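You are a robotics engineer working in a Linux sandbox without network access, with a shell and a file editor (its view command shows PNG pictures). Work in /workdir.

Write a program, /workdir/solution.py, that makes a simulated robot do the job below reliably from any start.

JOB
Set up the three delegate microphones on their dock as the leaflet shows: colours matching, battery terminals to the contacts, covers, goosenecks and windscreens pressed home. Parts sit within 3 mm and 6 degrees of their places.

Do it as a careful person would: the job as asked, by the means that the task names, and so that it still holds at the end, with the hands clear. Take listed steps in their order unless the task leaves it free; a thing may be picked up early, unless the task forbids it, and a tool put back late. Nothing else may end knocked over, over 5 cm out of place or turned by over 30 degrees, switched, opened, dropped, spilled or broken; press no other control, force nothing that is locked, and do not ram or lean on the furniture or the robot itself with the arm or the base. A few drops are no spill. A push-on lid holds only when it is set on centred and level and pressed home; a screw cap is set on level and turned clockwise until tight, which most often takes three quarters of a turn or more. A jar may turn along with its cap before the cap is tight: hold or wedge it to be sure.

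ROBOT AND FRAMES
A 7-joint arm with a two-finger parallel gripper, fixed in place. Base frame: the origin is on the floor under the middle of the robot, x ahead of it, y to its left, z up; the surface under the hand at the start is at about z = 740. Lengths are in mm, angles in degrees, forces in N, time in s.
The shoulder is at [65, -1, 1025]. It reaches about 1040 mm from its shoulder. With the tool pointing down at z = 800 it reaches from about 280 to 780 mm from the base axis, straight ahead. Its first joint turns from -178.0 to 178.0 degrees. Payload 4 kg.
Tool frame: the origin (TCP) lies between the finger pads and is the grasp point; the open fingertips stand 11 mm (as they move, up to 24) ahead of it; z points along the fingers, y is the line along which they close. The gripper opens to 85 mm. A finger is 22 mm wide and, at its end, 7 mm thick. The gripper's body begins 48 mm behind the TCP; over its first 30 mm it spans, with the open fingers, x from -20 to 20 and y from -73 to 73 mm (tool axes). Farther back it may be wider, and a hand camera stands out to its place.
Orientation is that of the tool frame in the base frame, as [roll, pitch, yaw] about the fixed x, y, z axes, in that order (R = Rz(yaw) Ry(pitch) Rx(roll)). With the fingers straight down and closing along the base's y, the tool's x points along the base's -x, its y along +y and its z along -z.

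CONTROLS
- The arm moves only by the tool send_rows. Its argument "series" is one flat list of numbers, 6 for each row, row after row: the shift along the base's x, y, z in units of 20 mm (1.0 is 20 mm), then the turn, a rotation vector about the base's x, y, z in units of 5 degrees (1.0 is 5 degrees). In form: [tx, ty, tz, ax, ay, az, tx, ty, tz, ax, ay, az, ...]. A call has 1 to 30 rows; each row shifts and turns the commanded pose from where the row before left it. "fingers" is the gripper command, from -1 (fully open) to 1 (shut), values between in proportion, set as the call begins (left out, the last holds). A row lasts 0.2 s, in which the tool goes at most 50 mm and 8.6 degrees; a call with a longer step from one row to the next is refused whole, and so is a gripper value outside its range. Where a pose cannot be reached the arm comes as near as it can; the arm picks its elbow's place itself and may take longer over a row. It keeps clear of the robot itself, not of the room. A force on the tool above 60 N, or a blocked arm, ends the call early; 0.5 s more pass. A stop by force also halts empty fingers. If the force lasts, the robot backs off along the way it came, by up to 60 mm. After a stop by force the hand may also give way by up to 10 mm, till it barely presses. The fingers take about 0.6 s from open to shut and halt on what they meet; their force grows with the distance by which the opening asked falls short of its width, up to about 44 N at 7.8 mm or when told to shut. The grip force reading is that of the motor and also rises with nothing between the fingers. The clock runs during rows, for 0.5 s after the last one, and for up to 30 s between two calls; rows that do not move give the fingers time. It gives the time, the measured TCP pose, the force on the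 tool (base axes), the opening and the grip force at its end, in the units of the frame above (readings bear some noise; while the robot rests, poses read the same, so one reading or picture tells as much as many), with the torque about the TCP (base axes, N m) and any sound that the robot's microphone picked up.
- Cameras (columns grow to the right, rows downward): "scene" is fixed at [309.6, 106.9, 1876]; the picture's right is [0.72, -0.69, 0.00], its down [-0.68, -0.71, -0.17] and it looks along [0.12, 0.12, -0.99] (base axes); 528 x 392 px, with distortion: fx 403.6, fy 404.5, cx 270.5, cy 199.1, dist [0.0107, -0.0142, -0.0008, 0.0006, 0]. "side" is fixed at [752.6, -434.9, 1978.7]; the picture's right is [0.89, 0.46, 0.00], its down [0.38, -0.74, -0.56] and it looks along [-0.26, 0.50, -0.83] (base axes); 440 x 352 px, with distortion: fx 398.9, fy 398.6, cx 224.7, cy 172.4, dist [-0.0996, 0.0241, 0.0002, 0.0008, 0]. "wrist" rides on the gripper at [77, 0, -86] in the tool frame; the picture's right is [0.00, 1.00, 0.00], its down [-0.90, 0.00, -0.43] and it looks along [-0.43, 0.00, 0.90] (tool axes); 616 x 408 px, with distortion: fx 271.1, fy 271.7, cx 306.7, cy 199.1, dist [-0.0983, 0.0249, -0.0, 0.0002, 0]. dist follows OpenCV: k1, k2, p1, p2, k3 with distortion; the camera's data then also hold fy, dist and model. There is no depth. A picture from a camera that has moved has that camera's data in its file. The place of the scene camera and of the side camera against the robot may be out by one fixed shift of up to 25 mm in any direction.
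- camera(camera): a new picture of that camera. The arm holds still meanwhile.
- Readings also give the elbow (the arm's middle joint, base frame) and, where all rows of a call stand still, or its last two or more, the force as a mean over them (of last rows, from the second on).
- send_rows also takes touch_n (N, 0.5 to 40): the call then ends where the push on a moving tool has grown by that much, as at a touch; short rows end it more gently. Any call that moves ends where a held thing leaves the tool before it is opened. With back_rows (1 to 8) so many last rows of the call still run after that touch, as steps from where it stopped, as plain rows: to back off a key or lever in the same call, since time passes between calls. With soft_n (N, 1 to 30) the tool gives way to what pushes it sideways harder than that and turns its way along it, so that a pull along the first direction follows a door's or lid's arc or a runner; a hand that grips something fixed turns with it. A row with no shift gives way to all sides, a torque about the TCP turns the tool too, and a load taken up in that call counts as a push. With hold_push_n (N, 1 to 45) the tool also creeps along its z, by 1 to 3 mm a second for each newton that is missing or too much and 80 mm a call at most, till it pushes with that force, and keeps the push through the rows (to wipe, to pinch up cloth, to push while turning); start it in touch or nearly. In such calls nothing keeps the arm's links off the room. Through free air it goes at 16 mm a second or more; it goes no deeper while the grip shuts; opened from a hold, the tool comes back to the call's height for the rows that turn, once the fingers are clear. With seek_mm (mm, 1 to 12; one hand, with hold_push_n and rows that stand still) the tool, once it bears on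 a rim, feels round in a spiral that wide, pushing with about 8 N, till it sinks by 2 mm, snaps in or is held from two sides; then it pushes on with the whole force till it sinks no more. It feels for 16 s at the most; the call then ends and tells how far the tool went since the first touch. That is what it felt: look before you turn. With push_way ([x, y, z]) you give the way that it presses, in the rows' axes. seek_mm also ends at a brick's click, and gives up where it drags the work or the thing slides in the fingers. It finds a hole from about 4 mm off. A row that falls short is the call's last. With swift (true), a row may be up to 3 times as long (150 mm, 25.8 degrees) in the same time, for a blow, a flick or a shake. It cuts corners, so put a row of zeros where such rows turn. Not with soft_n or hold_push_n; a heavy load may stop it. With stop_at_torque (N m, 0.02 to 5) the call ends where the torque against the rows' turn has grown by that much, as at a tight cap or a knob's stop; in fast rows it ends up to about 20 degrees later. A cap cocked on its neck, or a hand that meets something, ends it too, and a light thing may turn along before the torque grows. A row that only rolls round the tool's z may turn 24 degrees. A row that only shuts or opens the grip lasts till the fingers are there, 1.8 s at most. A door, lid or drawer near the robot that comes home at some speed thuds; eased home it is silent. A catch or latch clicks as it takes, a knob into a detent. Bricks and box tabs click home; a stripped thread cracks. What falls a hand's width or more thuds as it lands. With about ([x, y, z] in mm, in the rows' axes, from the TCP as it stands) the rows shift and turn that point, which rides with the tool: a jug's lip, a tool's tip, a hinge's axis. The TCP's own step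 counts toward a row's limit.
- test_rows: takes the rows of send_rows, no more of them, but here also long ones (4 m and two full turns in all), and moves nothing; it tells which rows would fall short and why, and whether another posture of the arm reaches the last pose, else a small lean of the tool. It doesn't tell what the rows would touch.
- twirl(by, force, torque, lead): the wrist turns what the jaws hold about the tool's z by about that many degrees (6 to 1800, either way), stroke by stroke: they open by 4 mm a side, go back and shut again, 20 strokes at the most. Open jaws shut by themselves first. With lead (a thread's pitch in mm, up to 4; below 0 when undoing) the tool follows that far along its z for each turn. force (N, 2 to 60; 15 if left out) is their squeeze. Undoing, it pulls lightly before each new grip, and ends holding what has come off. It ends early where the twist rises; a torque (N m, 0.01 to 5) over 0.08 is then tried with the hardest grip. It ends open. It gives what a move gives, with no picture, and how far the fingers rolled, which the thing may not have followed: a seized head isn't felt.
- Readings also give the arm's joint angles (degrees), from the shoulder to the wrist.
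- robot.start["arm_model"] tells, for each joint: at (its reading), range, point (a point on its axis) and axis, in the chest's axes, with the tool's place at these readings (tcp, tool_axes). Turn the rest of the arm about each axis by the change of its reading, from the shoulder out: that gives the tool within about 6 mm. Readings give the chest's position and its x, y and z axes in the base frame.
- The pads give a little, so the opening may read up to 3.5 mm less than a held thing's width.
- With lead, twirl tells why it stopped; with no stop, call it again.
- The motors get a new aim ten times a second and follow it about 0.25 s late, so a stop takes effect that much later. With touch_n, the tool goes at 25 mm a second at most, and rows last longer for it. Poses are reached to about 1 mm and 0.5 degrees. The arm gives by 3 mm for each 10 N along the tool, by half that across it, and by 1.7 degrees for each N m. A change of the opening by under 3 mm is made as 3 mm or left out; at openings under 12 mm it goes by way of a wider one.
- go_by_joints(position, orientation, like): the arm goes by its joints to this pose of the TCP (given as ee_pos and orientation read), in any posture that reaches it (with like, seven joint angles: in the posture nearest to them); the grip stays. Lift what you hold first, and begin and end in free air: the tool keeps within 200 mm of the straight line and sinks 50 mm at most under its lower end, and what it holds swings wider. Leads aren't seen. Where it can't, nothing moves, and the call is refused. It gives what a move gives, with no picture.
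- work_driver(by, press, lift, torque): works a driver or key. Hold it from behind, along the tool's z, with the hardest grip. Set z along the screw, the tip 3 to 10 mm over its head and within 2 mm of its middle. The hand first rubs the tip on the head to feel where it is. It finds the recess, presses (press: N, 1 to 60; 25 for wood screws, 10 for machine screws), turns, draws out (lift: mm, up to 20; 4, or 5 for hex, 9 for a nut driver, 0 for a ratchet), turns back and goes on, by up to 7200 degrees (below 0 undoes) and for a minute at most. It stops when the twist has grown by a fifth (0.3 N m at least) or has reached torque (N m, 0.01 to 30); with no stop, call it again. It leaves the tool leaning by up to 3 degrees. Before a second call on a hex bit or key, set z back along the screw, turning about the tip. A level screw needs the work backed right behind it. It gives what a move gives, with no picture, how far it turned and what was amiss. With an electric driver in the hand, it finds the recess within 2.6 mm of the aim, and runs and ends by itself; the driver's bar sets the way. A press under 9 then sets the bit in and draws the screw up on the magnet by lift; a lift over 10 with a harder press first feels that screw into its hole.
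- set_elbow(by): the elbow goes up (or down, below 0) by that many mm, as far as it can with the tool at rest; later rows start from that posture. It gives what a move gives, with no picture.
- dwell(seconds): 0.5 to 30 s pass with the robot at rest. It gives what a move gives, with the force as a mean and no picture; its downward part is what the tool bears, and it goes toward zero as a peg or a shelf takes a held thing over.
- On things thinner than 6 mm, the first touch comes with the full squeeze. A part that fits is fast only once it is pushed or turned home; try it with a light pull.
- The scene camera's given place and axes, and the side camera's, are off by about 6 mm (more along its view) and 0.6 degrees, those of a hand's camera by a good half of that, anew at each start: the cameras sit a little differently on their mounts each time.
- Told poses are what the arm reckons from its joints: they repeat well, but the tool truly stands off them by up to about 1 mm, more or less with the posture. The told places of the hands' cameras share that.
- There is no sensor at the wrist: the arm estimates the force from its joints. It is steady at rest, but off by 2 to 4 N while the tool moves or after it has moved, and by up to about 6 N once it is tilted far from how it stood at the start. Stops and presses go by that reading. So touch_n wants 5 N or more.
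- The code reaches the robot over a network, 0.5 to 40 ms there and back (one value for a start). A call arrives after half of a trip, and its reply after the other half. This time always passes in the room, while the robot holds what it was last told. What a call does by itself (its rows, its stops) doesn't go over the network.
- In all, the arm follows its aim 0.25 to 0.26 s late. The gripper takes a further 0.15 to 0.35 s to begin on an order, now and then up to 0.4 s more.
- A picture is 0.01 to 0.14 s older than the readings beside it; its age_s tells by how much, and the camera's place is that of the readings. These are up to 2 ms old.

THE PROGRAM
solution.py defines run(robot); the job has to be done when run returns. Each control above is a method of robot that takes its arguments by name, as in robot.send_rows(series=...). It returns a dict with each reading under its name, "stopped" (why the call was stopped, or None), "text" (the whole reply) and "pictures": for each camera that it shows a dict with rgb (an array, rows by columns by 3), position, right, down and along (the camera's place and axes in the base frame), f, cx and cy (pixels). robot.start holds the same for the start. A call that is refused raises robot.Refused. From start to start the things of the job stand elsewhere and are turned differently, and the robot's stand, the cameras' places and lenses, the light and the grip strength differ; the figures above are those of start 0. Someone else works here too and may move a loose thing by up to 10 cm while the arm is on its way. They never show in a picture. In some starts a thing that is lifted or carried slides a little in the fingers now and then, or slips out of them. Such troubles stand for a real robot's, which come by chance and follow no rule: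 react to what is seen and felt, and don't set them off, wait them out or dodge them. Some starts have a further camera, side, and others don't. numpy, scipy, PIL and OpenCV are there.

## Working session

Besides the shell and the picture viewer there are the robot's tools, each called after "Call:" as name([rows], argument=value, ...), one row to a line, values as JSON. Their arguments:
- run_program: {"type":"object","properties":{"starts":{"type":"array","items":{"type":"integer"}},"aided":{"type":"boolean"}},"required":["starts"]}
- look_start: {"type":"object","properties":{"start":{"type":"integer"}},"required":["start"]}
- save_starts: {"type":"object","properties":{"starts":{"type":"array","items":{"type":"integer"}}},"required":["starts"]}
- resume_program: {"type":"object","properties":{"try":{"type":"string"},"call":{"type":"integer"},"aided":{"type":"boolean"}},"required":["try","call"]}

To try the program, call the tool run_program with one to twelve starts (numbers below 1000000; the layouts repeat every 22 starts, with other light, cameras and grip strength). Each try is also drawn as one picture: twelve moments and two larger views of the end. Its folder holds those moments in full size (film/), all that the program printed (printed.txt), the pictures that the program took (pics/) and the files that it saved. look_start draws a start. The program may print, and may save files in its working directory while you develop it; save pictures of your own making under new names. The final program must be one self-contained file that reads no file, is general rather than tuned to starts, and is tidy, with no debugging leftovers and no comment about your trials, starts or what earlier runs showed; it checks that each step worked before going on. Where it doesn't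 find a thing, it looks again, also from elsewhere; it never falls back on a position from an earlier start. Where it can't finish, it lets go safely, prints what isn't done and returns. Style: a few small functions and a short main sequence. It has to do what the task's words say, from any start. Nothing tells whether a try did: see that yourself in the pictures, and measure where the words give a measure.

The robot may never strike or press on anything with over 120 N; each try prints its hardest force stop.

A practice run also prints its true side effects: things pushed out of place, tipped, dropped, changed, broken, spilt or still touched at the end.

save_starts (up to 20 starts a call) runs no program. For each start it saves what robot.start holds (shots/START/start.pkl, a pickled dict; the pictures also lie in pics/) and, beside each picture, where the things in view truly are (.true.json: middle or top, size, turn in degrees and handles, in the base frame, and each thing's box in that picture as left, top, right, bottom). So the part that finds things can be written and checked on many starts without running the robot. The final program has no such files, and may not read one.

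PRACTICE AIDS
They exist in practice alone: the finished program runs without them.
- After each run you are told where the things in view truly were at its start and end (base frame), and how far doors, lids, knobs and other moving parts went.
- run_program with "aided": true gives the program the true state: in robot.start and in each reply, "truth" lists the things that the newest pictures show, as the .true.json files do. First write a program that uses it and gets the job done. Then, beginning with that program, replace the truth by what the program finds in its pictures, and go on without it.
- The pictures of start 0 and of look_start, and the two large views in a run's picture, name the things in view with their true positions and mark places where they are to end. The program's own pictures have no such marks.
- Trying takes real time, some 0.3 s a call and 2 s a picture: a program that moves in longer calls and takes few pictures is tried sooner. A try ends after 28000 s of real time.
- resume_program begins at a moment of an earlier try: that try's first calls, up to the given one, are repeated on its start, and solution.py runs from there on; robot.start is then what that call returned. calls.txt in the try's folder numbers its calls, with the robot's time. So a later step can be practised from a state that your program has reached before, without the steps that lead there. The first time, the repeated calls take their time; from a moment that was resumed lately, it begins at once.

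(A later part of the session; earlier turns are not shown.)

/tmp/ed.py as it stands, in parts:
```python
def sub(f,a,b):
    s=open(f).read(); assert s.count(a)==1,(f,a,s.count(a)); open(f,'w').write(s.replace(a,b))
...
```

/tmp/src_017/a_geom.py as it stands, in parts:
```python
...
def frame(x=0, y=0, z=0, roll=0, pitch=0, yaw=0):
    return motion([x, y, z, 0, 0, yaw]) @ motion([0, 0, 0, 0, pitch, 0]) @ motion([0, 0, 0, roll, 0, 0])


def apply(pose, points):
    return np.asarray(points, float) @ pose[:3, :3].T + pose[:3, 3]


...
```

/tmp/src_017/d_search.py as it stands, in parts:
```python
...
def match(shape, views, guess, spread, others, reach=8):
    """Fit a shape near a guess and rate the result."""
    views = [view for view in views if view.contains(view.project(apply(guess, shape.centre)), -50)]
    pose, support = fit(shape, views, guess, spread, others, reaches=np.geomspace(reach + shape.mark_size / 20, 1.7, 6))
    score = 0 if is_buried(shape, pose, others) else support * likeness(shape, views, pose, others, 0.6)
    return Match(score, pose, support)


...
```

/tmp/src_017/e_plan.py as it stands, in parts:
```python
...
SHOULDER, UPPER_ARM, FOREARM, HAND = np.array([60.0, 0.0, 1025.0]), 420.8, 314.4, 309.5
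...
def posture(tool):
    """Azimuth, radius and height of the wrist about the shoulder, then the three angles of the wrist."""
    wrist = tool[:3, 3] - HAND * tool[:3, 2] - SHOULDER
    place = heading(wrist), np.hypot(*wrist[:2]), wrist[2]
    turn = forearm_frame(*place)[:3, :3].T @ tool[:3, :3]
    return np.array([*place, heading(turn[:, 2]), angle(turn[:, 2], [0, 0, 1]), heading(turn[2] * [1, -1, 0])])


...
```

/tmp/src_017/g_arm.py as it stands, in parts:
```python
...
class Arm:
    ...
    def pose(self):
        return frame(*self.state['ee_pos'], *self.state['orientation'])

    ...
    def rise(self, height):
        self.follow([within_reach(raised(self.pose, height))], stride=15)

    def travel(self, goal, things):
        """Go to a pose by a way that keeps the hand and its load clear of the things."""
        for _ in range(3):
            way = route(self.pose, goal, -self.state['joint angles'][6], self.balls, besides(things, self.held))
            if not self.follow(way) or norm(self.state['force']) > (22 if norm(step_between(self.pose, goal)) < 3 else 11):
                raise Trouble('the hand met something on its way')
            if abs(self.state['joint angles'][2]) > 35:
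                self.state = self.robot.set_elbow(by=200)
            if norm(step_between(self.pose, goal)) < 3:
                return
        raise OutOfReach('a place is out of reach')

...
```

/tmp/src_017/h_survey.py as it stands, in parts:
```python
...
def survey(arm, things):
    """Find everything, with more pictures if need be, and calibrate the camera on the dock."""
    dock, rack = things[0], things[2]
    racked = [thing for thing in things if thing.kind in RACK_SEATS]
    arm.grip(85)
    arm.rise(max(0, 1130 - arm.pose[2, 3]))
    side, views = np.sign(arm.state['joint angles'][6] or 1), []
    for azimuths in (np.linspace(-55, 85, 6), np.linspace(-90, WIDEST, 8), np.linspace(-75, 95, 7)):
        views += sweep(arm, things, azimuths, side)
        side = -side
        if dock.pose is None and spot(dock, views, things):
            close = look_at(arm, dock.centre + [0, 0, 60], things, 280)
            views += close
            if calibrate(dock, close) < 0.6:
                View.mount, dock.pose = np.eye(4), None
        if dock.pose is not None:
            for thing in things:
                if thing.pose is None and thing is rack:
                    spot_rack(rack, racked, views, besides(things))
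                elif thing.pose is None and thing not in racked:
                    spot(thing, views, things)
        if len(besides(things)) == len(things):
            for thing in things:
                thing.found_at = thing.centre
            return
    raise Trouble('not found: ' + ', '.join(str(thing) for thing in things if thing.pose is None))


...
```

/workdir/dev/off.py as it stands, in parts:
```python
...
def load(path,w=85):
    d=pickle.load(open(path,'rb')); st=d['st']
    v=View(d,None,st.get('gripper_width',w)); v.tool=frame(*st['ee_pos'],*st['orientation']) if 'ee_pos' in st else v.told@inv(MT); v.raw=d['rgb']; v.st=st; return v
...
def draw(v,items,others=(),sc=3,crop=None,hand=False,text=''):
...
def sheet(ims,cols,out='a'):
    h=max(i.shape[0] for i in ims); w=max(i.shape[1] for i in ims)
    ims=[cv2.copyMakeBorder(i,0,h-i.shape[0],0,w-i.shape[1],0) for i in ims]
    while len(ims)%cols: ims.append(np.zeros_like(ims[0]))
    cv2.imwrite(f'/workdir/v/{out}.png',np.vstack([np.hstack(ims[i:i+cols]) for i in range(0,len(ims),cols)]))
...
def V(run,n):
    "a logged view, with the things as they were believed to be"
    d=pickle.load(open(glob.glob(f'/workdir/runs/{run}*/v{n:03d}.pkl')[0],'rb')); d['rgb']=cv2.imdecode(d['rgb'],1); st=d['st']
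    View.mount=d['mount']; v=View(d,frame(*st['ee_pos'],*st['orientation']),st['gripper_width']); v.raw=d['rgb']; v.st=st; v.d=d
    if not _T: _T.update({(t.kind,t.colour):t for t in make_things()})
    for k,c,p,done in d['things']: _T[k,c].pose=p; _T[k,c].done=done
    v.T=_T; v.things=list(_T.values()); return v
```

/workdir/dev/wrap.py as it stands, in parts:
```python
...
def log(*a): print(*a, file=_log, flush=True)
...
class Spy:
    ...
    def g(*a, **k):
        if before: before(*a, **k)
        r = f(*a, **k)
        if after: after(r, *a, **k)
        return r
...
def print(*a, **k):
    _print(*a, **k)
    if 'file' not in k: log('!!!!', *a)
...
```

Call:
save_starts(starts=[55,77,99,121,1000,1001,1002,1003,1004,1005,1006,1007,1008,1009,1010,1011,1012,1013,1014,1015])

```text
shots/55: start.pkl, pics/000_scene.true.json, pics/000_wrist.true.json, pics/000_side.true.json
shots/77: start.pkl, pics/000_scene.true.json, pics/000_wrist.true.json, pics/000_side.true.json
shots/99: start.pkl, pics/000_scene.true.json, pics/000_wrist.true.json, pics/000_side.true.json
shots/121: start.pkl, pics/000_scene.true.json, pics/000_wrist.true.json, pics/000_side.true.json
shots/1000: start.pkl, pics/000_scene.true.json, pics/000_wrist.true.json, pics/000_side.true.json
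shots/1001: start.pkl, pics/000_scene.true.json, pics/000_wrist.true.json, pics/000_side.true.json
shots/1002: start.pkl, pics/000_scene.true.json, pics/000_wrist.true.json, pics/000_side.true.json
shots/1003: start.pkl, pics/000_scene.true.json, pics/000_wrist.true.json, pics/000_side.true.json
shots/1004: start.pkl, pics/000_scene.true.json, pics/000_wrist.true.json, pics/000_side.true.json
shots/1005: start.pkl, pics/000_scene.true.json, pics/000_wrist.true.json, pics/000_side.true.json
shots/1006: start.pkl, pics/000_scene.true.json, pics/000_wrist.true.json, pics/000_side.true.json
shots/1007: start.pkl, pics/000_scene.true.json, pics/000_wrist.true.json, pics/000_side.true.json
shots/1008: start.pkl, pics/000_scene.true.json, pics/000_wrist.true.json, pics/000_side.true.json
shots/1009: start.pkl, pics/000_scene.true.json, pics/000_wrist.true.json, pics/000_side.true.json
shots/1010: start.pkl, pics/000_scene.true.json, pics/000_wrist.true.json, pics/000_side.true.json
shots/1011: start.pkl, pics/000_scene.true.json, pics/000_wrist.true.json, pics/000_side.true.json
shots/1012: start.pkl, pics/000_scene.true.json, pics/000_wrist.true.json, pics/000_side.true.json
shots/1013: start.pkl, pics/000_scene.true.json, pics/000_wrist.true.json, pics/000_side.true.json
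shots/1014: start.pkl, pics/000_scene.true.json, pics/000_wrist.true.json, pics/000_side.true.json
shots/1015: start.pkl, pics/000_scene.true.json, pics/000_wrist.true.json, pics/000_side.true.json
```

Call:
save_starts(starts=[1016,1017,1018,1019,1020,1021,1022,1023,1024,1025,1026,1027,1028,1029,1030,1031,1032,1033,1034,1035])

```text
shots/1016: start.pkl, pics/000_scene.true.json, pics/000_wrist.true.json, pics/000_side.true.json
shots/1017: start.pkl, pics/000_scene.true.json, pics/000_wrist.true.json, pics/000_side.true.json
shots/1018: start.pkl, pics/000_scene.true.json, pics/000_wrist.true.json, pics/000_side.true.json
shots/1019: start.pkl, pics/000_scene.true.json, pics/000_wrist.true.json, pics/000_side.true.json
shots/1020: start.pkl, pics/000_scene.true.json, pics/000_wrist.true.json, pics/000_side.true.json
shots/1021: start.pkl, pics/000_scene.true.json, pics/000_wrist.true.json, pics/000_side.true.json
shots/1022: start.pkl, pics/000_scene.true.json, pics/000_wrist.true.json, pics/000_side.true.json
shots/1023: start.pkl, pics/000_scene.true.json, pics/000_wrist.true.json, pics/000_side.true.json
shots/1024: start.pkl, pics/000_scene.true.json, pics/000_wrist.true.json, pics/000_side.true.json
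shots/1025: start.pkl, pics/000_scene.true.json, pics/000_wrist.true.json, pics/000_side.true.json
shots/1026: start.pkl, pics/000_scene.true.json, pics/000_wrist.true.json, pics/000_side.true.json
shots/1027: start.pkl, pics/000_scene.true.json, pics/000_wrist.true.json, pics/000_side.true.json
shots/1028: start.pkl, pics/000_scene.true.json, pics/000_wrist.true.json, pics/000_side.true.json
shots/1029: start.pkl, pics/000_scene.true.json, pics/000_wrist.true.json, pics/000_side.true.json
shots/1030: start.pkl, pics/000_scene.true.json, pics/000_wrist.true.json, pics/000_side.true.json
shots/1031: start.pkl, pics/000_scene.true.json, pics/000_wrist.true.json, pics/000_side.true.json
shots/1032: start.pkl, pics/000_scene.true.json, pics/000_wrist.true.json, pics/000_side.true.json
shots/1033: start.pkl, pics/000_scene.true.json, pics/000_wrist.true.json, pics/000_side.true.json
shots/1034: start.pkl, pics/000_scene.true.json, pics/000_wrist.true.json, pics/000_side.true.json
shots/1035: start.pkl, pics/000_scene.true.json, pics/000_wrist.true.json, pics/000_side.true.json
```

```bash
cd /workdir; python - <<'E'
import pickle,glob,numpy as np,re
for f in sorted(glob.glob('shots/*/start.pkl'),key=lambda f:int(f.split('/')[1])):
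    d=pickle.load(open(f,'rb')); s=int(f.split('/')[1]); q=np.round(d['joint angles']).astype(int)
    print(s,f'L{s%22}',np.round(d['ee_pos']).astype(int).tolist(),round(d['orientation'][2]),q.tolist(),'<<<<' if q[1]<0 or abs(q[2])>40 or abs(q[4])>60 else '')
print([ (j['range']) for j in d['arm_model']['joints']] if 'joints' in d['arm_model'] else d['arm_model'])
E
```

```text
0 L0 [115, 412, 1010] 180 [82, 17, -1, 93, 0, 70, 97] 
1 L1 [241, 391, 1057] 180 [65, 17, 0, 84, 0, 79, 115] 
2 L2 [515, 177, 1015] -180 [-2, 31, -40, 78, 20, 78, 142] 
3 L3 [417, -302, 1036] -180 [-32, 22, 12, 80, -5, 78, -135] 
4 L4 [541, -52, 981] 180 [21, 31, 45, 85, -22, 73, -154] <<<<
5 L5 [246, 383, 1015] -180 [64, 18, 0, 91, 0, 71, 116] 
6 L6 [453, 80, 1083] -180 [-33, 24, -66, 84, 22, 86, 147] <<<<
7 L7 [274, -344, 994] -180 [-58, 16, 0, 98, 0, 66, -122] 
8 L8 [534, -101, 1016] 180 [14, 29, 42, 80, -19, 78, -151] <<<<
9 L9 [469, 147, 1044] -180 [-13, 25, -50, 84, 19, 80, 142] <<<<
10 L10 [515, -117, 1034] 180 [14, 26, 45, 81, -18, 80, -149] <<<<
11 L11 [355, 292, 1024] 180 [42, 16, -3, 92, 1, 72, 134] 
12 L12 [350, 298, 1067] 180 [43, 15, -3, 85, 1, 80, 134] 
13 L13 [541, 46, 985] 180 [-25, 36, -54, 82, 30, 76, 150] <<<<
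14 L14 [440, 133, 1061] 180 [-24, 24, -63, 87, 22, 82, 139] <<<<
15 L15 [348, 300, 1043] 180 [45, 15, -1, 89, 0, 76, 134] 
16 L16 [196, 416, 1053] -180 [73, 18, 1, 84, 0, 78, 109] 
17 L17 [369, 275, 1086] 180 [34, 14, -9, 83, 2, 83, 136] 
18 L18 [474, 265, 1001] 180 [22, 28, -18, 79, 8, 74, 140] 
19 L19 [313, 314, 985] 180 [50, 16, -1, 99, 0, 65, 129] 
20 L20 [460, 3, 1055] 180 [-48, 44, -96, 89, 44, 95, 135] <<<<
21 L21 [147, 436, 1049] 180 [75, 19, -5, 83, 2, 78, 100] 
22 L0 [456, 296, 989] 180 [27, 29, -16, 80, 8, 72, 137] 
23 L1 [319, 331, 1038] 180 [50, 16, -2, 89, 1, 75, 128] 
24 L2 [520, -157, 990] -180 [6, 30, 41, 83, -20, 74, -144] <<<<
25 L3 [412, -252, 1091] -180 [-13, 18, 32, 79, -9, 86, -135] 
55 L11 [459, -28, 1053] 180 [123, -45, 80, 92, 44, 95, 138] <<<<
77 L11 [490, -234, 1050] 180 [-8, 27, 34, 74, -15, 83, -139] 
99 L11 [460, -18, 1078] 180 [124, -42, 80, 88, 42, 98, 140] <<<<
121 L11 [476, -263, 1057] -180 [-13, 27, 33, 73, -14, 84, -135] 
1000 L10 [518, -164, 1010] 180 [5, 29, 40, 81, -18, 77, -144] 
1001 L11 [456, 61, 1023] 180 [-26, 20, -48, 93, 16, 73, 156] <<<<
1002 L12 [300, 348, 1067] 180 [54, 16, -2, 84, 0, 80, 124] 
1003 L13 [257, 381, 1056] 180 [62, 17, -1, 85, 0, 78, 117] 
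1004 L14 [353, 264, 1036] 180 [34, 13, -10, 94, 2, 73, 136] 
1005 L15 [-4, 376, 1066] -180 [93, 10, -8, 91, 2, 78, 79] 
1006 L16 [465, 281, 1035] 180 [27, 27, -12, 74, 5, 79, 141] 
1007 L17 [55, 456, 1037] 180 [89, 21, -2, 82, 1, 77, 89] 
1008 L18 [420, 188, 1036] 180 [0, 18, -37, 91, 11, 75, 141] 
1009 L19 [451, 77, 1075] 180 [-34, 24, -66, 86, 22, 84, 147] <<<<
1010 L20 [528, 128, 1082] 180 [-9, 30, -44, 68, 20, 90, 149] <<<<
1011 L21 [125, 443, 1050] 180 [80, 19, -2, 82, 1, 78, 98] 
1012 L0 [54, 456, 1057] -180 [92, 20, 2, 79, -1, 80, 90] 
1013 L1 [440, 135, 1024] -180 [-22, 25, -61, 93, 22, 76, 138] <<<<
1014 L2 [318, 392, 1024] -180 [53, 23, -6, 81, 2, 75, 121] 
1015 L3 [335, 313, 1085] 180 [46, 15, -3, 82, 1, 83, 130] 
1016 L4 [506, -202, 991] -180 [-1, 29, 38, 83, -18, 74, -140] 
1017 L5 [10, 376, 1068] 180 [97, 10, 0, 92, 0, 78, 82] 
1018 L6 [492, -12, 1010] 180 [47, 38, 84, 92, -38, 85, -140] <<<<
1019 L7 [442, -318, 1055] -180 [-28, 26, 20, 71, -9, 84, -133] 
1020 L8 [450, 93, 1031] 180 [-30, 25, -64, 92, 23, 77, 143] <<<<
1021 L9 [404, 362, 984] 180 [47, 29, 0, 80, 0, 71, 134] 
1022 L10 [350, -298, 1023] 180 [-46, 16, 0, 92, 0, 72, -134] 
1023 L11 [400, -354, 993] 180 [-44, 27, 3, 81, -1, 72, -133] 
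1024 L12 [297, 351, 1057] -180 [55, 16, -1, 86, 0, 78, 124] 
1025 L13 [450, -93, 1054] -180 [16, 14, 39, 91, -9, 78, -156] 
1026 L14 [448, 102, 1065] 180 [-30, 24, -66, 87, 22, 83, 143] <<<<
1027 L15 [199, 414, 1005] 180 [71, 20, 0, 90, 0, 70, 109] 
1028 L16 [189, 419, 1025] -180 [70, 19, -3, 87, 1, 74, 106] 
1029 L17 [339, 343, 1073] -180 [53, 18, 3, 80, -1, 82, 130] 
1030 L18 [406, 216, 1089] -180 [7, 16, -34, 83, 9, 84, 140] 
1031 L19 [417, 215, 1072] 180 [6, 18, -34, 84, 10, 82, 140] 
1032 L20 [290, 357, 1030] 180 [56, 17, -1, 89, 0, 74, 123] 
1033 L21 [513, 58, 996] 180 [-25, 31, -51, 86, 25, 74, 151] <<<<
1034 L0 [459, 17, 1086] 180 [-46, 38, -91, 84, 38, 96, 139] <<<<
1035 L1 [449, 97, 1080] 180 [-31, 24, -67, 85, 23, 86, 144] <<<<
{'at': [-30.74, 24.51, -67.4, 84.61, 22.6, 85.82, 143.56], 'range': [[-175.0, 175.0], [-126.0, 126.0], [-175.0, 175.0], [2.0, 145.0], [-175.0, 175.0], [-117.0, 117.0], [-175.0, 175.0]], 'point': [[60.0, 0.0, -128.4], [57.2, -4.6, 0.0], [129.0, -54.7, 191.4], [200.7, -94.5, 385.3], [364.6, 33.8, 372.5], [449.5, 96.6, 364.7], [449.4, 96.7, 197.3]], 'axis': [[0.0, 0.0, 1.0], [0.5112, 0.8595, 0.0], [-0.3565, 0.2121, -0.9099], [-0.5255, 0.7597, 0.383], [-0.8026, -0.5921, 0.0732], [-0.5937, 0.8047, -0.0002], [0.0001, 0.0004, 1.0]], 'slides': [False, False, False, False, False, False, False], 'tcp': [449.4, 96.6, 55.2], 'tool_axes': [[-1.0, 0.0004, 0.0001], [0.0004, 1.0, -0.0004], [-0.0001, -0.0004, -1.0]]}
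```

```bash
cd /workdir; cat > /tmp/e.py <<'E'
exec(open('/tmp/ed.py').read())
sub('src/g_arm.py','''            if abs(self.state['joint angles'][2]) > 35:
                self.state = self.robot.set_elbow(by=200)
''','''            self.mind_posture()
''')
sub('src/g_arm.py','''    def travel(self, goal, things):''','''    def mind_posture(self):
        """Keep the elbow up; if the shoulder faces away from the hand, turn it round high over the table."""
        if abs(self.state['joint angles'][2]) > 35:
            self.state = self.robot.set_elbow(by=200)
        azimuth = float(posture(self.pose)[0])
        if abs(self.state['joint angles'][0] - azimuth) > 80:
            self.rise(max(0, 1180 - self.pose[2, 3]))
            azimuth = min(max(azimuth, -60), 60)
            place = apply(frame(*SHOULDER[:2], yaw=azimuth), [460, 0, 1180])
            self.state = self.robot.go_by_joints(position=place.tolist(), orientation=[180, 0, azimuth],
                                                 like=[azimuth, 22, 0, 60, 0, 95, 0])

    def travel(self, goal, things):''')
sub('src/h_survey.py','''    arm.rise(max(0, 1130 - arm.pose[2, 3]))
''','''    arm.rise(max(0, 1130 - arm.pose[2, 3]))
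    arm.mind_posture()
''')
E
python /tmp/e.py; python dev/lg.py 017_start54 'cover .red' -s 0:16 | cut -c1-200;  python dev/lg.py 017_start56 'cover .red' -s | cut -c1-200 | grep -v '^#.*{f'; python dev/lg.py 017_start57 'battery .red' -s 0:16 | cut -c1-200; python dev/lg.py 017_start57 'plate .red' -s | cut -c1-200| grep -v '^#.*{f'
```

```text
===== cover (red) call 149 cpu 102
PLAN cover (red) cost 2 unit (red) axis 0 (0,0,9) open 28 tool [415.7,198.1,769.7,-180,0,117.2] -> [541.1,-241.4,815.8,-179.9,-0.1,2.8]
#150 n1 d[0,0,0] {f0.34} p[533.2,-52.6,853.8][-179.9,0,-0.2] F[0.5,1.5,1] w28.1/0.1
#152 LOOK v31
RECOG cover (red) True 0.81 moved [0.5,-0.3,-0.2,0,0,0.1]
#154 n14 d[-0.2,0.1,-65.5] {T10} p[416.4,197.8,769.4][-179.9,-0.4,117.5] F[-0.2,0.3,-0.4] w28.1/0.1
#155 n1 d[0,0,0] {f1} p[416.4,197.8,769.3][180,-0.4,117.5] F[-0.1,0.3,-0.4] w0/39.4
!!!! cover (red): the fingers did not close on it
#156 n1 d[0,0,0] {f0.74} p[416.4,197.8,769.3][180,-0.4,117.5] F[-0.1,0.3,-0.4] w10.8/0
#158 n1 d[0,0,0] {f-1} p[416.1,197.4,834.4][180,-0.4,117.5] F[-0.4,1.9,0] w85.1/0.1
RELOCATE cover (red) [416.2,197.8,739.8,0,0,-152.6]
#160 set_ n0 d[0,0,0] {'by': 200} p[380.2,229,944.7][180,0.1,138.9] F[-0.2,0.9,0.1] w85.1/0
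#161 LOOK v32
#163 LOOK v33
#165 LOOK v34
CAND cover (red) ['1.15/0.84 [490,218,740,0,0,-151]','1.15/0.84 [490,218,740,0,0,29]','1.15/0.84 [490,218,740,0,0,29]'] cpu 113
===== cover (red) call 157 cpu 121
PLAN cover (red) cost 3.3 unit (red) axis 0 (0,0,9) open 28 tool [254.2,688.7,771.1,-180,-10,149.2] -> [434,334.4,815.9,179.9,-10,-4]
#161 LOOK v35
RECOG cover (red) True 0.93 moved [0.3,1.9,-0.2,0,0,-0.1]
#163 n13 d[-3.1,1.6,-64.6] {T10} p[255,689.9,770.7][179.9,-9.8,148.9] F[1.2,0.3,-1.6] w28.1/0
#168 LOOK v36
GRIP cover (red) True score 0.75 sup 0.75 moved [0.5,-0.7,0.5,-0.1,-0.3,-0.1]
HOST True moved [-1.1,-0.8,0.6,0,0,-0.1]
#170 LOOK v37
GRIP cover (red) False score 0.39 sup 0.39 moved [0,0,0,0,0,0]
!!!! cover (red): it does not show in the fingers
PUTDOWN cover (red) [251.1,692.6,739.7,0,0,59.2]
#174 n17 d[0,0,-24] {T8} p[255.6,689.5,771.1][179.9,-9.5,149.2] F[-0.4,-0.1,2.2] w8/42.6
FELT cover (red) False off seat [-185.2,359.5,-44.6]
RELOCATE cover (red) [251.1,692.6,739.7,0,0,59.2]
#179 LOOK v38
#181 LOOK v39
#183 LOOK v40
CAND cover (red) ['1.16/0.82 [251,692,740,0,0,59]','1.16/0.82 [251,692,740,0,0,-121]','1.16/0.82 [251,692,740,0,0,59]'] cpu 132
RECOG cover (blue) True 0.89 moved [-0.2,0.7,-0.2,0,0,0]
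RELOCATED True [251.3,691.8,739.7,0,0,59]
PLAN cover (red) cost 3.2 unit (red) axis 0 (0,0,9) open 28 tool [254.7,689.8,770.9,180,-10,149] -> [432.8,333.6,816.5,179.9,-10,-4.2]
#187 LOOK v41
RECOG cover (red) True 0.89 moved [0.2,0.5,-0.2,0,0,0]
#189 n13 d[-2.8,2,-64.6] {T10} p[255.3,690.8,770.2][179.9,-10.2,148.9] F[0.2,-0.1,-1.1] w27.6/0.2
#194 LOOK v42
GRIP cover (red) True score 0.76 sup 0.76 moved [-0.3,-0.5,-0.2,0,0.5,0]
HOST True moved [-0.3,0,-0.1,0,-0.1,0.2]
#196 LOOK v43
GRIP cover (red) False score 0.41 sup 0.41 moved [0,0,0,0,0,0]
!!!! cover (red): it does not show in the fingers
PUTDOWN cover (red) [251.5,692.3,739.5,0,0,59]
#200 n17 d[0,0,-24] {T8} p[254.6,689.7,770.3][179.9,-10.6,148.8] F[-0.3,0,3.1] w8/42.5
FELT cover (red) False off seat [-185,359,-45.8]
RELOCATE cover (red) [251.5,692.3,739.5,0,0,59]
#205 LOOK v44
#207 LOOK v45
#209 LOOK v46
CAND cover (red) ['1.21/0.85 [251,691,740,0,0,58]','1.21/0.85 [251,691,740,0,0,-122]','1.21/0.85 [251,691,740,0,0,-122]'] cpu 144
RECOG cover (blue) True 0.85 moved [-0.1,-0.3,-0.4,0,0,0]
RELOCATED True [250.8,690.7,739.5,0,0,58.5]
PLAN cover (red) cost 3.1 unit (red) axis 0 (0,0,9) open 28 tool [254.1,688.6,770.7,-180,-10,148.5] -> [432.5,333.6,816.4,179.9,-10,-4]
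#213 LOOK v47
RECOG cover (red) True 0.93 moved [0.3,0.9,-0.2,0,0,0.2]
#215 n13 d[-3.8,1.9,-64.6] {T10} p[253.7,688.5,770.5][-179.9,-9.9,148.7] F[0.8,-0.5,0.7] w27.6/0.1
#220 LOOK v48
GRIP cover (red) True score 0.77 sup 0.77 moved [-0.6,0,-0.4,0,0.6,0]
HOST True moved [0.4,0,-0.2,0,0,0.2]
#222 LOOK v49
GRIP cover (red) True score 0.67 sup 0.67 moved [-0.2,0.1,0.3,0,0.3,0]
HOST True moved [0,-0.2,-0.2,0,0,-0.1]
BROUGHT miss [0.08,0.26,0.16,-0.08,0,0.25]
#226 n7 d[0,0,-9.8] {T8} p[433.3,333.3,818.1][179.9,-10.7,-4.1] F[0.4,1,0.9] w8/43.1 STOP 7: the force on the tool changed by as much as was asked
FELT cover (red) True off seat [0.1,-0.2,2.1]
#233 n2 d[0,0,-1.8] p[433.3,333.5,816.6][-179.8,-10.7,-4.1] F[-3.6,-2.5,21.1] w8/42.3  snap
PRESSED True
HOME cover (red) True
===== battery (red) call 80 cpu 91
PLAN battery (red) cost 0.6 unit (red) axis 0 (0,-1,8.8) open 46.4 tool [576.3,52.6,771.3,-180,0,55.7] -> [577.9,347,798.5,179.9,-0.1,45.7]
#81 n1 d[0,0,0] {f-0.09} p[714.1,216.2,848.2][-179.9,0.4,45.9] F[1.4,0.6,0.6] w46.4/0.1
#83 LOOK v22
RECOG battery (red) True 0.85 moved [0,-0.1,0,0,0,-0.8]
#85 n13 d[-0.4,0.3,-64.5] {T10} p[575.9,52.1,770.7][180,0.1,54.8] F[1.1,-0.4,1.1] w46.4/0.1
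#86 n1 d[0,0,0] {f1} p[576.4,52.2,770.8][180,0.1,54.8] F[0.8,0.1,1.4] w0/27.1
!!!! battery (red): the fingers did not close on it
#87 n1 d[0,0,0] {f0.74} p[576.4,52.2,770.8][180,0.1,54.8] F[0.8,0.2,1.3] w10.7/0.1
#89 n1 d[0,0,0] {f-1} p[576.2,52,836.5][180,0.1,54.8] F[-0.3,0.6,2] w85.3/0
RELOCATE battery (red) [576.9,53.3,740.1,0,0,-35.1]
#91 LOOK v23
#93 LOOK v24
#95 LOOK v25
CAND battery (red) ['0.96/0.80 [543,103,740,0,0,-32]','0.96/0.80 [543,103,740,0,0,-32]','0.92/0.83 [542,103,758,-178,3,149]'] cpu 104
RECOG battery (green) True 0.90 moved [0.4,-0.3,-0.1,0,0,-0.2]
===== plate (red) call 408 cpu 125
PLAN plate (red) cost 3.9 unit (red) axis 1 (0,0,32) open 23 tool [834.3,-81.3,802.4,180,-20,-52.1] -> [533.1,308.2,822.2,179.8,-20.1,-44]
#411 LOOK v69
RECOG plate (red) True 0.93 moved [1.9,-2.1,0,0,0,0.2]
#413 n13 d[4.1,-5.3,-63.3] {T10} p[836.4,-83.5,802.3][179.7,-19.6,-51.9] F[0.4,0.1,1.2] w22.9/0.1
#417 LOOK v70
GRIP plate (red) True score 0.65 sup 0.65 moved [-0.2,-0.9,0,-0.2,0,-0.1]
HOST True moved [-0.9,-0.3,-0.2,0,0,-0.4]
#419 LOOK v71
GRIP plate (red) True score 0.62 sup 0.62 moved [0.3,0.1,0,-0.1,0,0]
HOST True moved [-0.1,-0.5,0.3,0,-0.1,0.1]
BROUGHT miss [-0.81,-0.43,0.72,0.06,-0.11,0.15]
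#425 n13 d[0,0,-18.8] {T8} p[532.9,308.4,835.4][180,-19.6,-44.2] F[0,0.4,3.3] w2.7/28.9 STOP 7: the force on the tool changed by as much as was asked
FELT plate (red) True off seat [0.9,0.3,13.3]
#428 LOOK v72
GRIP plate (red) True score 0.46 sup 0.46 moved [0.8,0.1,-9,-0.1,-0.2,0.1]
HOST True moved [0.3,0.1,0,0,0,-0.2]
BROUGHT miss [-0.06,-0.05,0.02,0.22,-0.01,-0.23]
#432 n13 d[0,0,-19.5] {T8} p[531.2,308.2,835.4][180,-19.6,-44.2] F[1.5,0,3.1] w2.7/28.6 STOP 13: the force on the tool changed by as much as was asked
FELT plate (red) True off seat [-0.2,0,4.3]
#437 n25 d[0,0,-36] {T8} p[536.4,304.5,854.6][-179.6,0.3,-74.8] F[2.1,-0.9,4.8] w0/27.1 STOP 20: the force on the tool changed by as much as was asked
HEIGHT plate (red) 10.8
HOME plate (red) False
!!!! plate (red): it is not home
RELOCATE plate (red) [535.9,304,775.7,-0.1,-0.2,-44.5]
#443 LOOK v73
#445 LOOK v74
#447 LOOK v75
TRACK dock moved [0.5,-0.5,-0.3,0.1,0.1,-0.2]
CAND plate (red) ['0.58/0.60 [534,310,783,-4,-8,135]','0.57/0.59 [534,310,783,4,8,-45]','0.57/0.59 [534,310,783,4,8,-45]'] cpu 178
RELOCATED True [534.3,310.3,783.4,-4.1,-8,135.2]
PLAN plate (red) cost 0.7 unit (red) axis 1 (0,0,32) open 23 tool [535.2,304.9,827.1,-175.9,0,-45.4] -> [535.4,305.1,819.6,180,-8,-44.7]
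#451 LOOK v76
RECOG plate (red) True 0.60 moved [5.1,-5.9,0,0,0,-0.5]
#453 n14 d[0.4,1.9,-65.8] {T10} p[539.1,298.4,826.6][-176,0,-45.8] F[2.1,0,2.6] w23.1/0.1
#457 LOOK v77
GRIP plate (red) True score 0.71 sup 0.71 moved [0.1,0.1,0.1,0.1,0,0.1]
HOST True moved [-1.1,0.9,-0.1,0,0,0.3]
#459 LOOK v78
GRIP plate (red) True score 0.70 sup 0.70 moved [-0.2,-0.1,0.1,0,0,0]
HOST True moved [0,-0.1,0.1,0,0,0]
BROUGHT miss [0.59,-0.27,0.52,0.27,-0.02,0.14]
#465 n13 d[0,0,-19] {T8} p[534.3,306.2,831][179.8,-8.1,-44.4] F[1.9,0.6,2.7] w2.7/29.6 STOP 8: the force on the tool changed by as much as was asked
FELT plate (red) True off seat [-0.2,0.2,12]
#468 LOOK v79
GRIP plate (red) True score 0.71 sup 0.71 moved [0.2,-0.2,-0.3,0,0,0]
HOST True moved [-0.1,-0.3,-0.2,0,0,0]
BROUGHT miss [0.6,-0.49,0.42,0.03,-0.06,0]
#474 n13 d[0,0,-19.1] {T8} p[533.9,306.4,831.2][179.8,-8.1,-44.4] F[0.7,-0.5,1.9] w2.7/28.2 STOP 8: the force on the tool changed by as much as was asked
FELT plate (red) True off seat [-0.3,0.5,12.1]
#477 LOOK v80
GRIP plate (red) True score 0.70 sup 0.70 moved [0,0,0,0.1,0,0]
HOST True moved [-0.1,0.2,-0.3,0,0,0]
BROUGHT miss [0.05,0.35,4.63,-0.2,-0.25,-0.11]
#483 n10 d[0,0,-14.9] {T8} p[535.1,306.4,830.6][179.8,-7.8,-44.3] F[0.2,0,3.1] w2.7/28.8 STOP 5: the force on the tool changed by as much as was asked
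FELT plate (red) True off seat [0.8,0.5,11.8]
#486 LOOK v81
GRIP plate (red) True score 0.66 sup 0.66 moved [0.2,0,-0.1,0,0,0]
HOST True moved [0.4,-0.1,-0.1,0,0,0]
BROUGHT miss [0.29,-0.03,0.6,-0.11,-0.25,-0.11]
#489 n13 d[0,0,-18.9] {T8} p[532.8,305.8,830.9][179.8,-8,-44.3] F[1.4,0.1,4.5] w2.7/29.5 STOP 7: the force on the tool changed by as much as was asked
FELT plate (red) True off seat [-1.6,-0.1,12.1]
#492 LOOK v82
GRIP plate (red) True score 0.77 sup 0.77 moved [-0.2,0,0.2,0,0.1,0]
HOST True moved [-0.8,-0.5,0.4,0,0,0]
BROUGHT miss [0.21,0.02,-0.38,-0.22,0.07,-0.18]
#497 n14 d[0,0,-19.9] {T8} p[535.2,304,832.8][-179.9,-8.2,-44.3] F[1.4,-0.3,4.3] w2.7/28.6 STOP 7: the force on the tool changed by as much as was asked
FELT plate (red) True off seat [1.7,-1.4,13.8]
#500 LOOK v83
GRIP plate (red) True score 0.74 sup 0.74 moved [-0.1,-0.1,0,0,0,0]
HOST True moved [0,0,0,0,0,-0.1]
BROUGHT miss [0.3,0.32,0.29,0.08,-0.25,-0.04]
#506 n13 d[0,0,-19.2] {T8} p[533.2,307.7,833.4][179.7,-8.2,-44.4] F[0.7,-0.1,3] w2.7/29 STOP 6: the force on the tool changed by as much as was asked
FELT plate (red) True off seat [-0.5,1.9,14.4]
#509 LOOK v84
GRIP plate (red) True score 0.76 sup 0.76 moved [0.2,0.2,0,0,0,0.1]
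HOST True moved [0.8,0.7,0.1,0,0,0.3]
BROUGHT miss [0.69,-0.29,0.76,-0.04,0.1,0.1]
#515 n13 d[0,0,-18.7] {T8} p[532.9,304.2,833.1][-179.8,-8.4,-44.4] F[0.4,0,2.1] w2.7/28.8 STOP 6: the force on the tool changed by as much as was asked
FELT plate (red) True off seat [-1.2,-1.7,14]
#518 LOOK v85
GRIP plate (red) True score 0.67 sup 0.67 moved [0.1,0.1,0,0,0,0]
HOST True moved [-1.3,-1.5,-0.2,0,0,-0.3]
BROUGHT miss [-0.37,-1.81,-2.37,0.29,0.89,-0.14]
#524 n15 d[0,0,-21.9] {T8} p[535.1,309,835][-179.5,-8.8,-44.5] F[1.5,-0.3,3.2] w2.7/28.6 STOP 5: the force on the tool changed by as much as was asked
FELT plate (red) True off seat [2.9,4.4,16.2]
#527 LOOK v86
GRIP plate (red) True score 0.59 sup 0.59 moved [0.1,-0.2,-0.1,0,0,0]
HOST True moved [0.1,0,0,0,0,0]
BROUGHT miss [-0.17,0.05,0.09,0.16,0.19,-0.16]
#533 n13 d[0,0,-19.4] {T8} p[530.2,306.2,834.9][-180,-8.3,-44.3] F[0.9,1.2,3] w2.7/28.3 STOP 5: the force on the tool changed by as much as was asked
FELT plate (red) True off seat [-2.6,1.5,15.9]
#536 LOOK v87
GRIP plate (red) True score 0.79 sup 0.79 moved [-0.4,-0.2,0.2,0,0.1,-0.1]
HOST True moved [-0.1,0,0,0,0,0]
BROUGHT miss [0.05,0.27,0.39,-0.08,-0.04,0.34]
#539 n13 d[0,0,-19.1] {T8} p[534.3,302,821.3][-180,-8.3,-44.8] F[1.1,0.7,1.9] w2.7/28.6 STOP 13: the force on the tool changed by as much as was asked
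FELT plate (red) True off seat [1.2,-2.9,2.5]
#544 n25 d[0,0,-36] {T8} p[535.5,303.5,843.5][-179.6,0,-74.8] F[0.8,-0.6,9.4] w0/24.3
HEIGHT plate (red) 0.3
HOME plate (red) True
```

```bash
cd /workdir; cat > /tmp/s.py <<'E'
exec(open('/workdir/dev/off.py').read())
ims=[]
for n in (71,72,73,76,78,79):
    v=V('017_start57',n); g=v.T['plate','red']; ims.append(draw(v,[(g,g.pose)],v.things,sc=3,crop=560,text=str(n)))
sheet(ims,3)
E
python /tmp/s.py; python - <<'E'
import re,glob,numpy as np,collections
S=collections.defaultdict(list)
for f in sorted(glob.glob('/workdir/runs/01[5-7]*/log.txt')):
    first=True
    for l in open(f):
        if l.startswith('PLAN'): first=True
        m=re.match(r'  GRIP (\w+) .* score ([\d.]+) sup [\d.]+ moved (.*)',l)
        if m: S[m[1],first].append((float(m[2]),eval(m[3])[2])); first=False
for k in sorted(S):
    a=np.array(S[k]); print(k,len(a),'score pct',np.percentile(a[:,0],[0,2,5,10,25,50]).round(2),'slides',[(s,z) for s,z in S[k] if abs(z)>2.5])
E
```

```text
('battery', False) 65 score pct [0.77 0.81 0.83 0.85 0.89 0.92] slides []
('battery', True) 67 score pct [0.82 0.85 0.88 0.9  0.93 0.98] slides [(0.92, -3.3)]
('cover', False) 69 score pct [0.39 0.42 0.53 0.57 0.64 0.72] slides [(0.63, -5.9)]
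('cover', True) 68 score pct [0.6  0.61 0.62 0.66 0.75 0.8 ] slides [(0.86, -5.9), (0.95, -3.1)]
('gooseneck', False) 93 score pct [0.51 0.6  0.63 0.65 0.69 0.74] slides []
('gooseneck', True) 64 score pct [0.47 0.56 0.62 0.64 0.67 0.71] slides [(0.65, -5.8)]
('plate', False) 99 score pct [0.43 0.51 0.56 0.65 0.73 0.81] slides [(0.56, -6.0), (0.46, -9.0)]
('plate', True) 68 score pct [0.41 0.44 0.52 0.57 0.71 0.85] slides [(0.43, -5.9), (0.46, -5.9), (0.52, -12.5)]
('unit', False) 266 score pct [0.83 0.86 0.87 0.9  0.95 0.99] slides []
('unit', True) 106 score pct [0.86 0.88 0.89 0.9  0.96 1.  ] slides [(0.98, -4.6)]
('windscreen', False) 184 score pct [0.06 0.45 0.68 0.77 0.86 0.94] slides [(0.5, 5.1), (0.83, 2.8)]
('windscreen', True) 88 score pct [0.09 0.11 0.14 0.27 0.94 1.08] slides []
```

View /workdir/v/a.png

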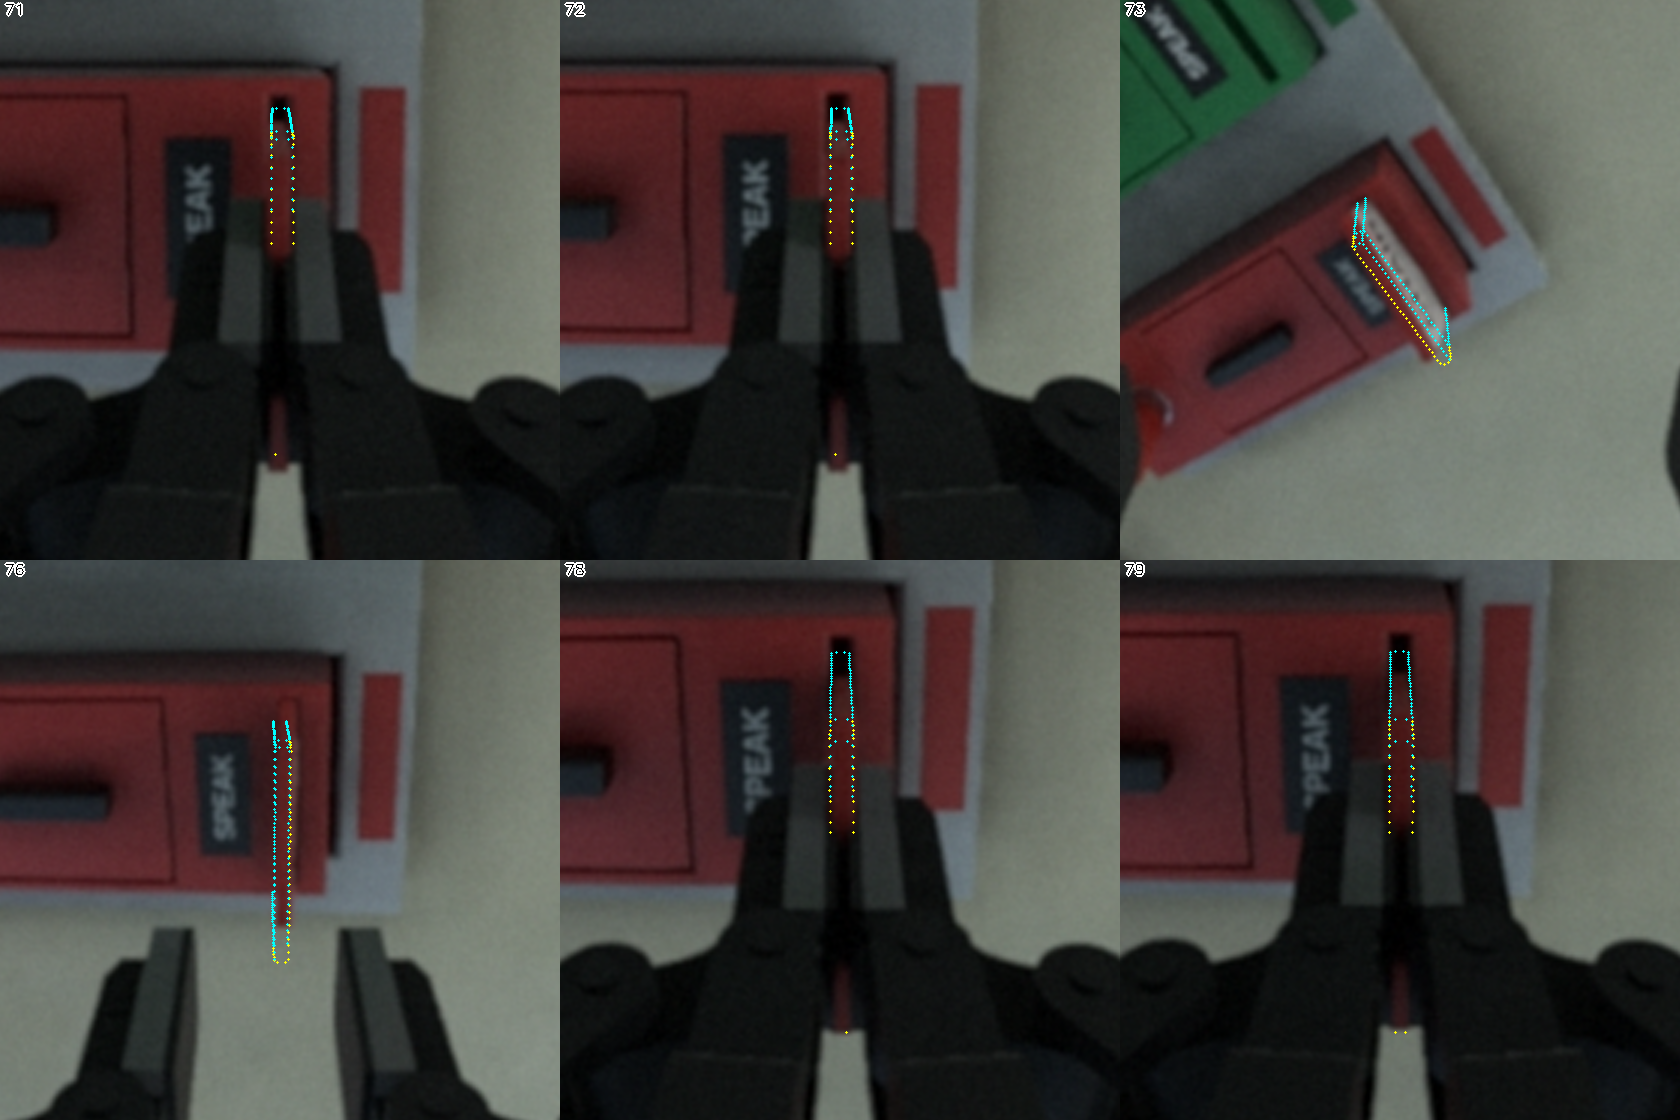

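```bash
cd /workdir; python - <<'E'
import re,glob,numpy as np,collections
S=collections.defaultdict(list)
for f in sorted(glob.glob('/workdir/runs/01[4-7]*/log.txt')):
    cur=None
    for l in open(f):
        if l.startswith('PLAN'):
            m=re.match(r'PLAN (\w+) \((\w+)\) cost [\d.]+ (\w+)',l)
            cur=[f.split('/')[-2][1:3]+'_'+f.split('/')[-2][9:]+m[2][0]] if m and m[3]!='STAGE' else None
            if cur: S[m[1]].append(cur)
        if 'PUTDOWN' in l: cur=None
        m=re.match(r'  FELT (\w+) .* off seat (.*)',l)
        if m and cur: cur.append(eval(m[2])[2])
for k in S:
    print(k,collections.Counter(len(c)-1 for c in S[k]).most_common())
    if k!='windscreen': print('   ',[c for c in S[k] if len(c)>2])
E
grep -h 'GRIP plate' runs/01[4-7]*/log.txt | sed -E 's/.*moved //' | python -c "
import sys,numpy as np
a=np.array([eval(l) for l in sys.stdin]); print(np.percentile(np.hypot(a[:,0],a[:,1]),[50,75,90,97,100]))"
```

```text
unit [(1, 91), (0, 49), (6, 33)]
    [['15_40r', 9.5, 9.5, 9.6, 9.9, 9.6, 9.8], ['15_40r', 9.8, 9.2, 10.1, 9.8, 9.3, 9.6], ['15_40r', 10.2, 10.1, 10.0, 10.0, 10.2, 10.0], ['15_40r', 10.4, 10.0, 10.3, 9.7, 10.1, 10.0], ['15_40r', 10.5, 10.2, 10.3, 9.9, 10.4, 10.5], ['15_40r', 10.5, 10.6, 10.4, 10.7, 10.8, 10.7], ['15_40r', 10.8, 11.3, 10.7, 10.6, 10.5, 10.9], ['15_40r', 11.3, 11.4, 10.8, 11.0, 11.0, 11.3], ['15_40r', 11.0, 11.8, 11.6, 11.3, 11.3, 11.9], ['15_40r', 11.7, 11.4, 11.8, 11.6, 11.6, 12.3], ['15_40r', 12.0, 11.7, 11.3, 11.4, 11.9, 11.9], ['15_40r', 11.6, 11.2, 11.4, 11.7, 11.1, 11.3], ['15_40g', 12.0, 11.5, 11.5, 11.5, 11.6, 11.5], ['15_40g', 12.0, 12.0, 11.8, 11.9, 11.6, 11.8], ['15_40g', 12.2, 12.1, 11.9, 11.9, 12.3, 11.8], ['15_40g', 11.7, 12.2, 11.5, 11.8, 11.6, 11.9], ['15_40g', 11.7, 11.8, 12.0, 12.0, 11.9, 12.0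], ['15_40g', 12.4, 12.3, 11.8, 12.0, 12.0, 11.9], ['15_40g', 12.4, 12.3, 12.1, 12.5, 12.2, 12.8], ['15_40g', 12.4, 12.5, 12.4, 12.3, 13.0, 12.5], ['15_40g', 12.6, 12.4, 12.4, 12.5, 12.3, 12.3], ['15_40b', 12.1, 12.0, 12.2, 12.2, 12.4, 12.6], ['15_40b', 12.8, 12.5, 12.8, 13.3, 12.5, 12.8], ['15_40b', 12.8, 12.7, 13.2, 12.2, 12.7, 13.1], ['15_40b', 12.7, 12.5, 12.3, 12.3, 13.0, 12.6], ['15_40b', 12.3, 12.8, 12.6, 12.5, 13.1, 12.9], ['15_40b', 13.3, 12.5, 13.3, 13.4, 13.3, 13.0], ['15_40b', 13.4, 12.9, 13.1, 12.8, 12.5, 13.0], ['15_40b', 12.9, 12.7, 12.9, 13.1, 12.4, 12.2], ['15_40b', 13.1, 12.9, 13.1, 13.1, 13.3, 13.0], ['15_40b', 13.2, 13.5, 13.1, 13.2, 13.7, 13.6], ['15_40b', 13.6, 13.4, 13.4, 13.6, 13.5, 13.8], ['15_40b', 13.5, 13.6, 13.4, 13.5, 14.0, 14.0]]
battery [(1, 88), (0, 25)]
    []
cover [(1, 85), (0, 45), (4, 1), (2, 1)]
    [['16_53b', 3.9, 3.6, 3.5, 1.0], ['17_57r', 7.0, 1.1]]
gooseneck [(1, 79), (0, 74), (2, 3), (6, 2), (3, 1), (5, 1), (9, 1)]
    [['15_41g', 15.0, 15.1, 16.3, 16.0, 16.0, 15.9], ['15_41g', 14.8, -0.4], ['15_42r', 15.3, 15.5, 0.8], ['15_46r', 15.7, 15.9, 16.0, 16.4, 16.2, 16.4], ['15_46r', 16.3, 1.9], ['16_50g', 16.4, 16.5, 15.9, 16.6, 1.5], ['16_52r', 15.7, 16.2, 16.5, 16.0, 16.5, 16.2, 16.2, 16.2, 2.0], ['17_59r', 15.4, 0.5]]
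windscreen [(2, 91), (0, 28), (1, 2), (4, 1), (3, 1)]
plate [(1, 88), (0, 26), (6, 7), (2, 7), (4, 3), (8, 2), (5, 1), (3, 1), (10, 1)]
    [['14_32g', 11.8, 11.8, 11.9, 11.6, 11.7, 11.8], ['14_32g', -8.2, -8.6, -8.4, -8.5, -9.4, -9.3], ['14_32g', -7.6, -21.1], ['14_32g', 11.4, -2.6], ['14_36r', 12.1, 12.4, 11.6, 12.0, 12.1, 17.3], ['14_36g', 10.7, 10.9, 11.1, 22.6, 10.6, 10.4], ['14_36g', 14.8, 15.1, 15.0, 5.8], ['14_36g', 10.6, 7.5], ['14_36g', 13.3, 13.0, 13.4, 13.4, 13.1, 13.2], ['14_36g', 11.5, 11.0, 11.3, 2.2], ['14_36g', 11.0, 11.0, 13.1, 10.3, 10.1, 10.2], ['14_36g', 10.3, 9.8], ['14_36g', 10.2, 9.9], ['14_36g', 13.2, 13.4, 10.0, 10.4, 10.4, 10.4], ['15_42r', -6.8, -6.9, -6.9, -5.7, -18.4], ['15_42r', 14.1, 14.6, 0.6], ['16_48r', 13.0, 13.0, 13.2, 13.2, 13.4, 14.1, 14.3, -0.3], ['16_51b', 14.8, 14.7, 14.7, 15.5, 14.2, 14.2, 16.0, 2.2], ['16_52r', -5.1, -16.9], ['17_54g', 12.1, 11.9, 12.4, -0.4], ['17_57r', 13.3, 4.3], ['17_57r', 12.0, 12.1, 11.8, 12.1, 13.8, 14.4, 14.0, 16.2, 15.9, 2.5]]
[0.2236068  0.42426407 0.6998495  4.73834862 8.45931439]
```

```bash
cd /workdir; cat src/a_geom.py > solution.py; cat >> solution.py <<'E'

def run(robot):
    st = robot.start
    def go(d, n, **k):
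        return robot.send_rows(series=(np.r_[np.array(d, float) / n / 20, 0, 0, 0]).tolist() * n, **k)
    def seek():
        st = robot.send_rows(series=[0] * 12, hold_push_n=9, seek_mm=5, push_way=[0, 0, -1])
        print('  seek', st['t'], st['ee_pos'], st['force'], st['stopped'], st.get('heard'))
        return st
    print(st['t'], st['ee_pos'], st['orientation'], st['force'])
    st = seek(); print(st['text'][:1200]); home = np.array(st['ee_pos']); top = 835.4
    u, v = np.array([np.cos(np.radians(-44.5)), np.sin(np.radians(-44.5)), 0]), np.array([np.sin(np.radians(44.5)), np.cos(np.radians(44.5)), 0])
    for a, b in ((3, 0), (-4, 0), (0, 2), (0, -2), (3, 2), (-5, -2), (6, 0)):
        st = go([0, 0, top + 6 - st['ee_pos'][2]], 4)
        st = go(np.r_[home[:2], top + 6] + a * u + b * v - st['ee_pos'], 2)
        st = go([0, 0, -18], 12, touch_n=8)
        print(a, b, st['t'], st['ee_pos'], st['force'])
        st = seek(); d = np.array(st['ee_pos']) - home; print('   ->', round(d @ u, 1), round(d @ v, 1), round(d[2], 1))
E
```

```text
(no output)
```

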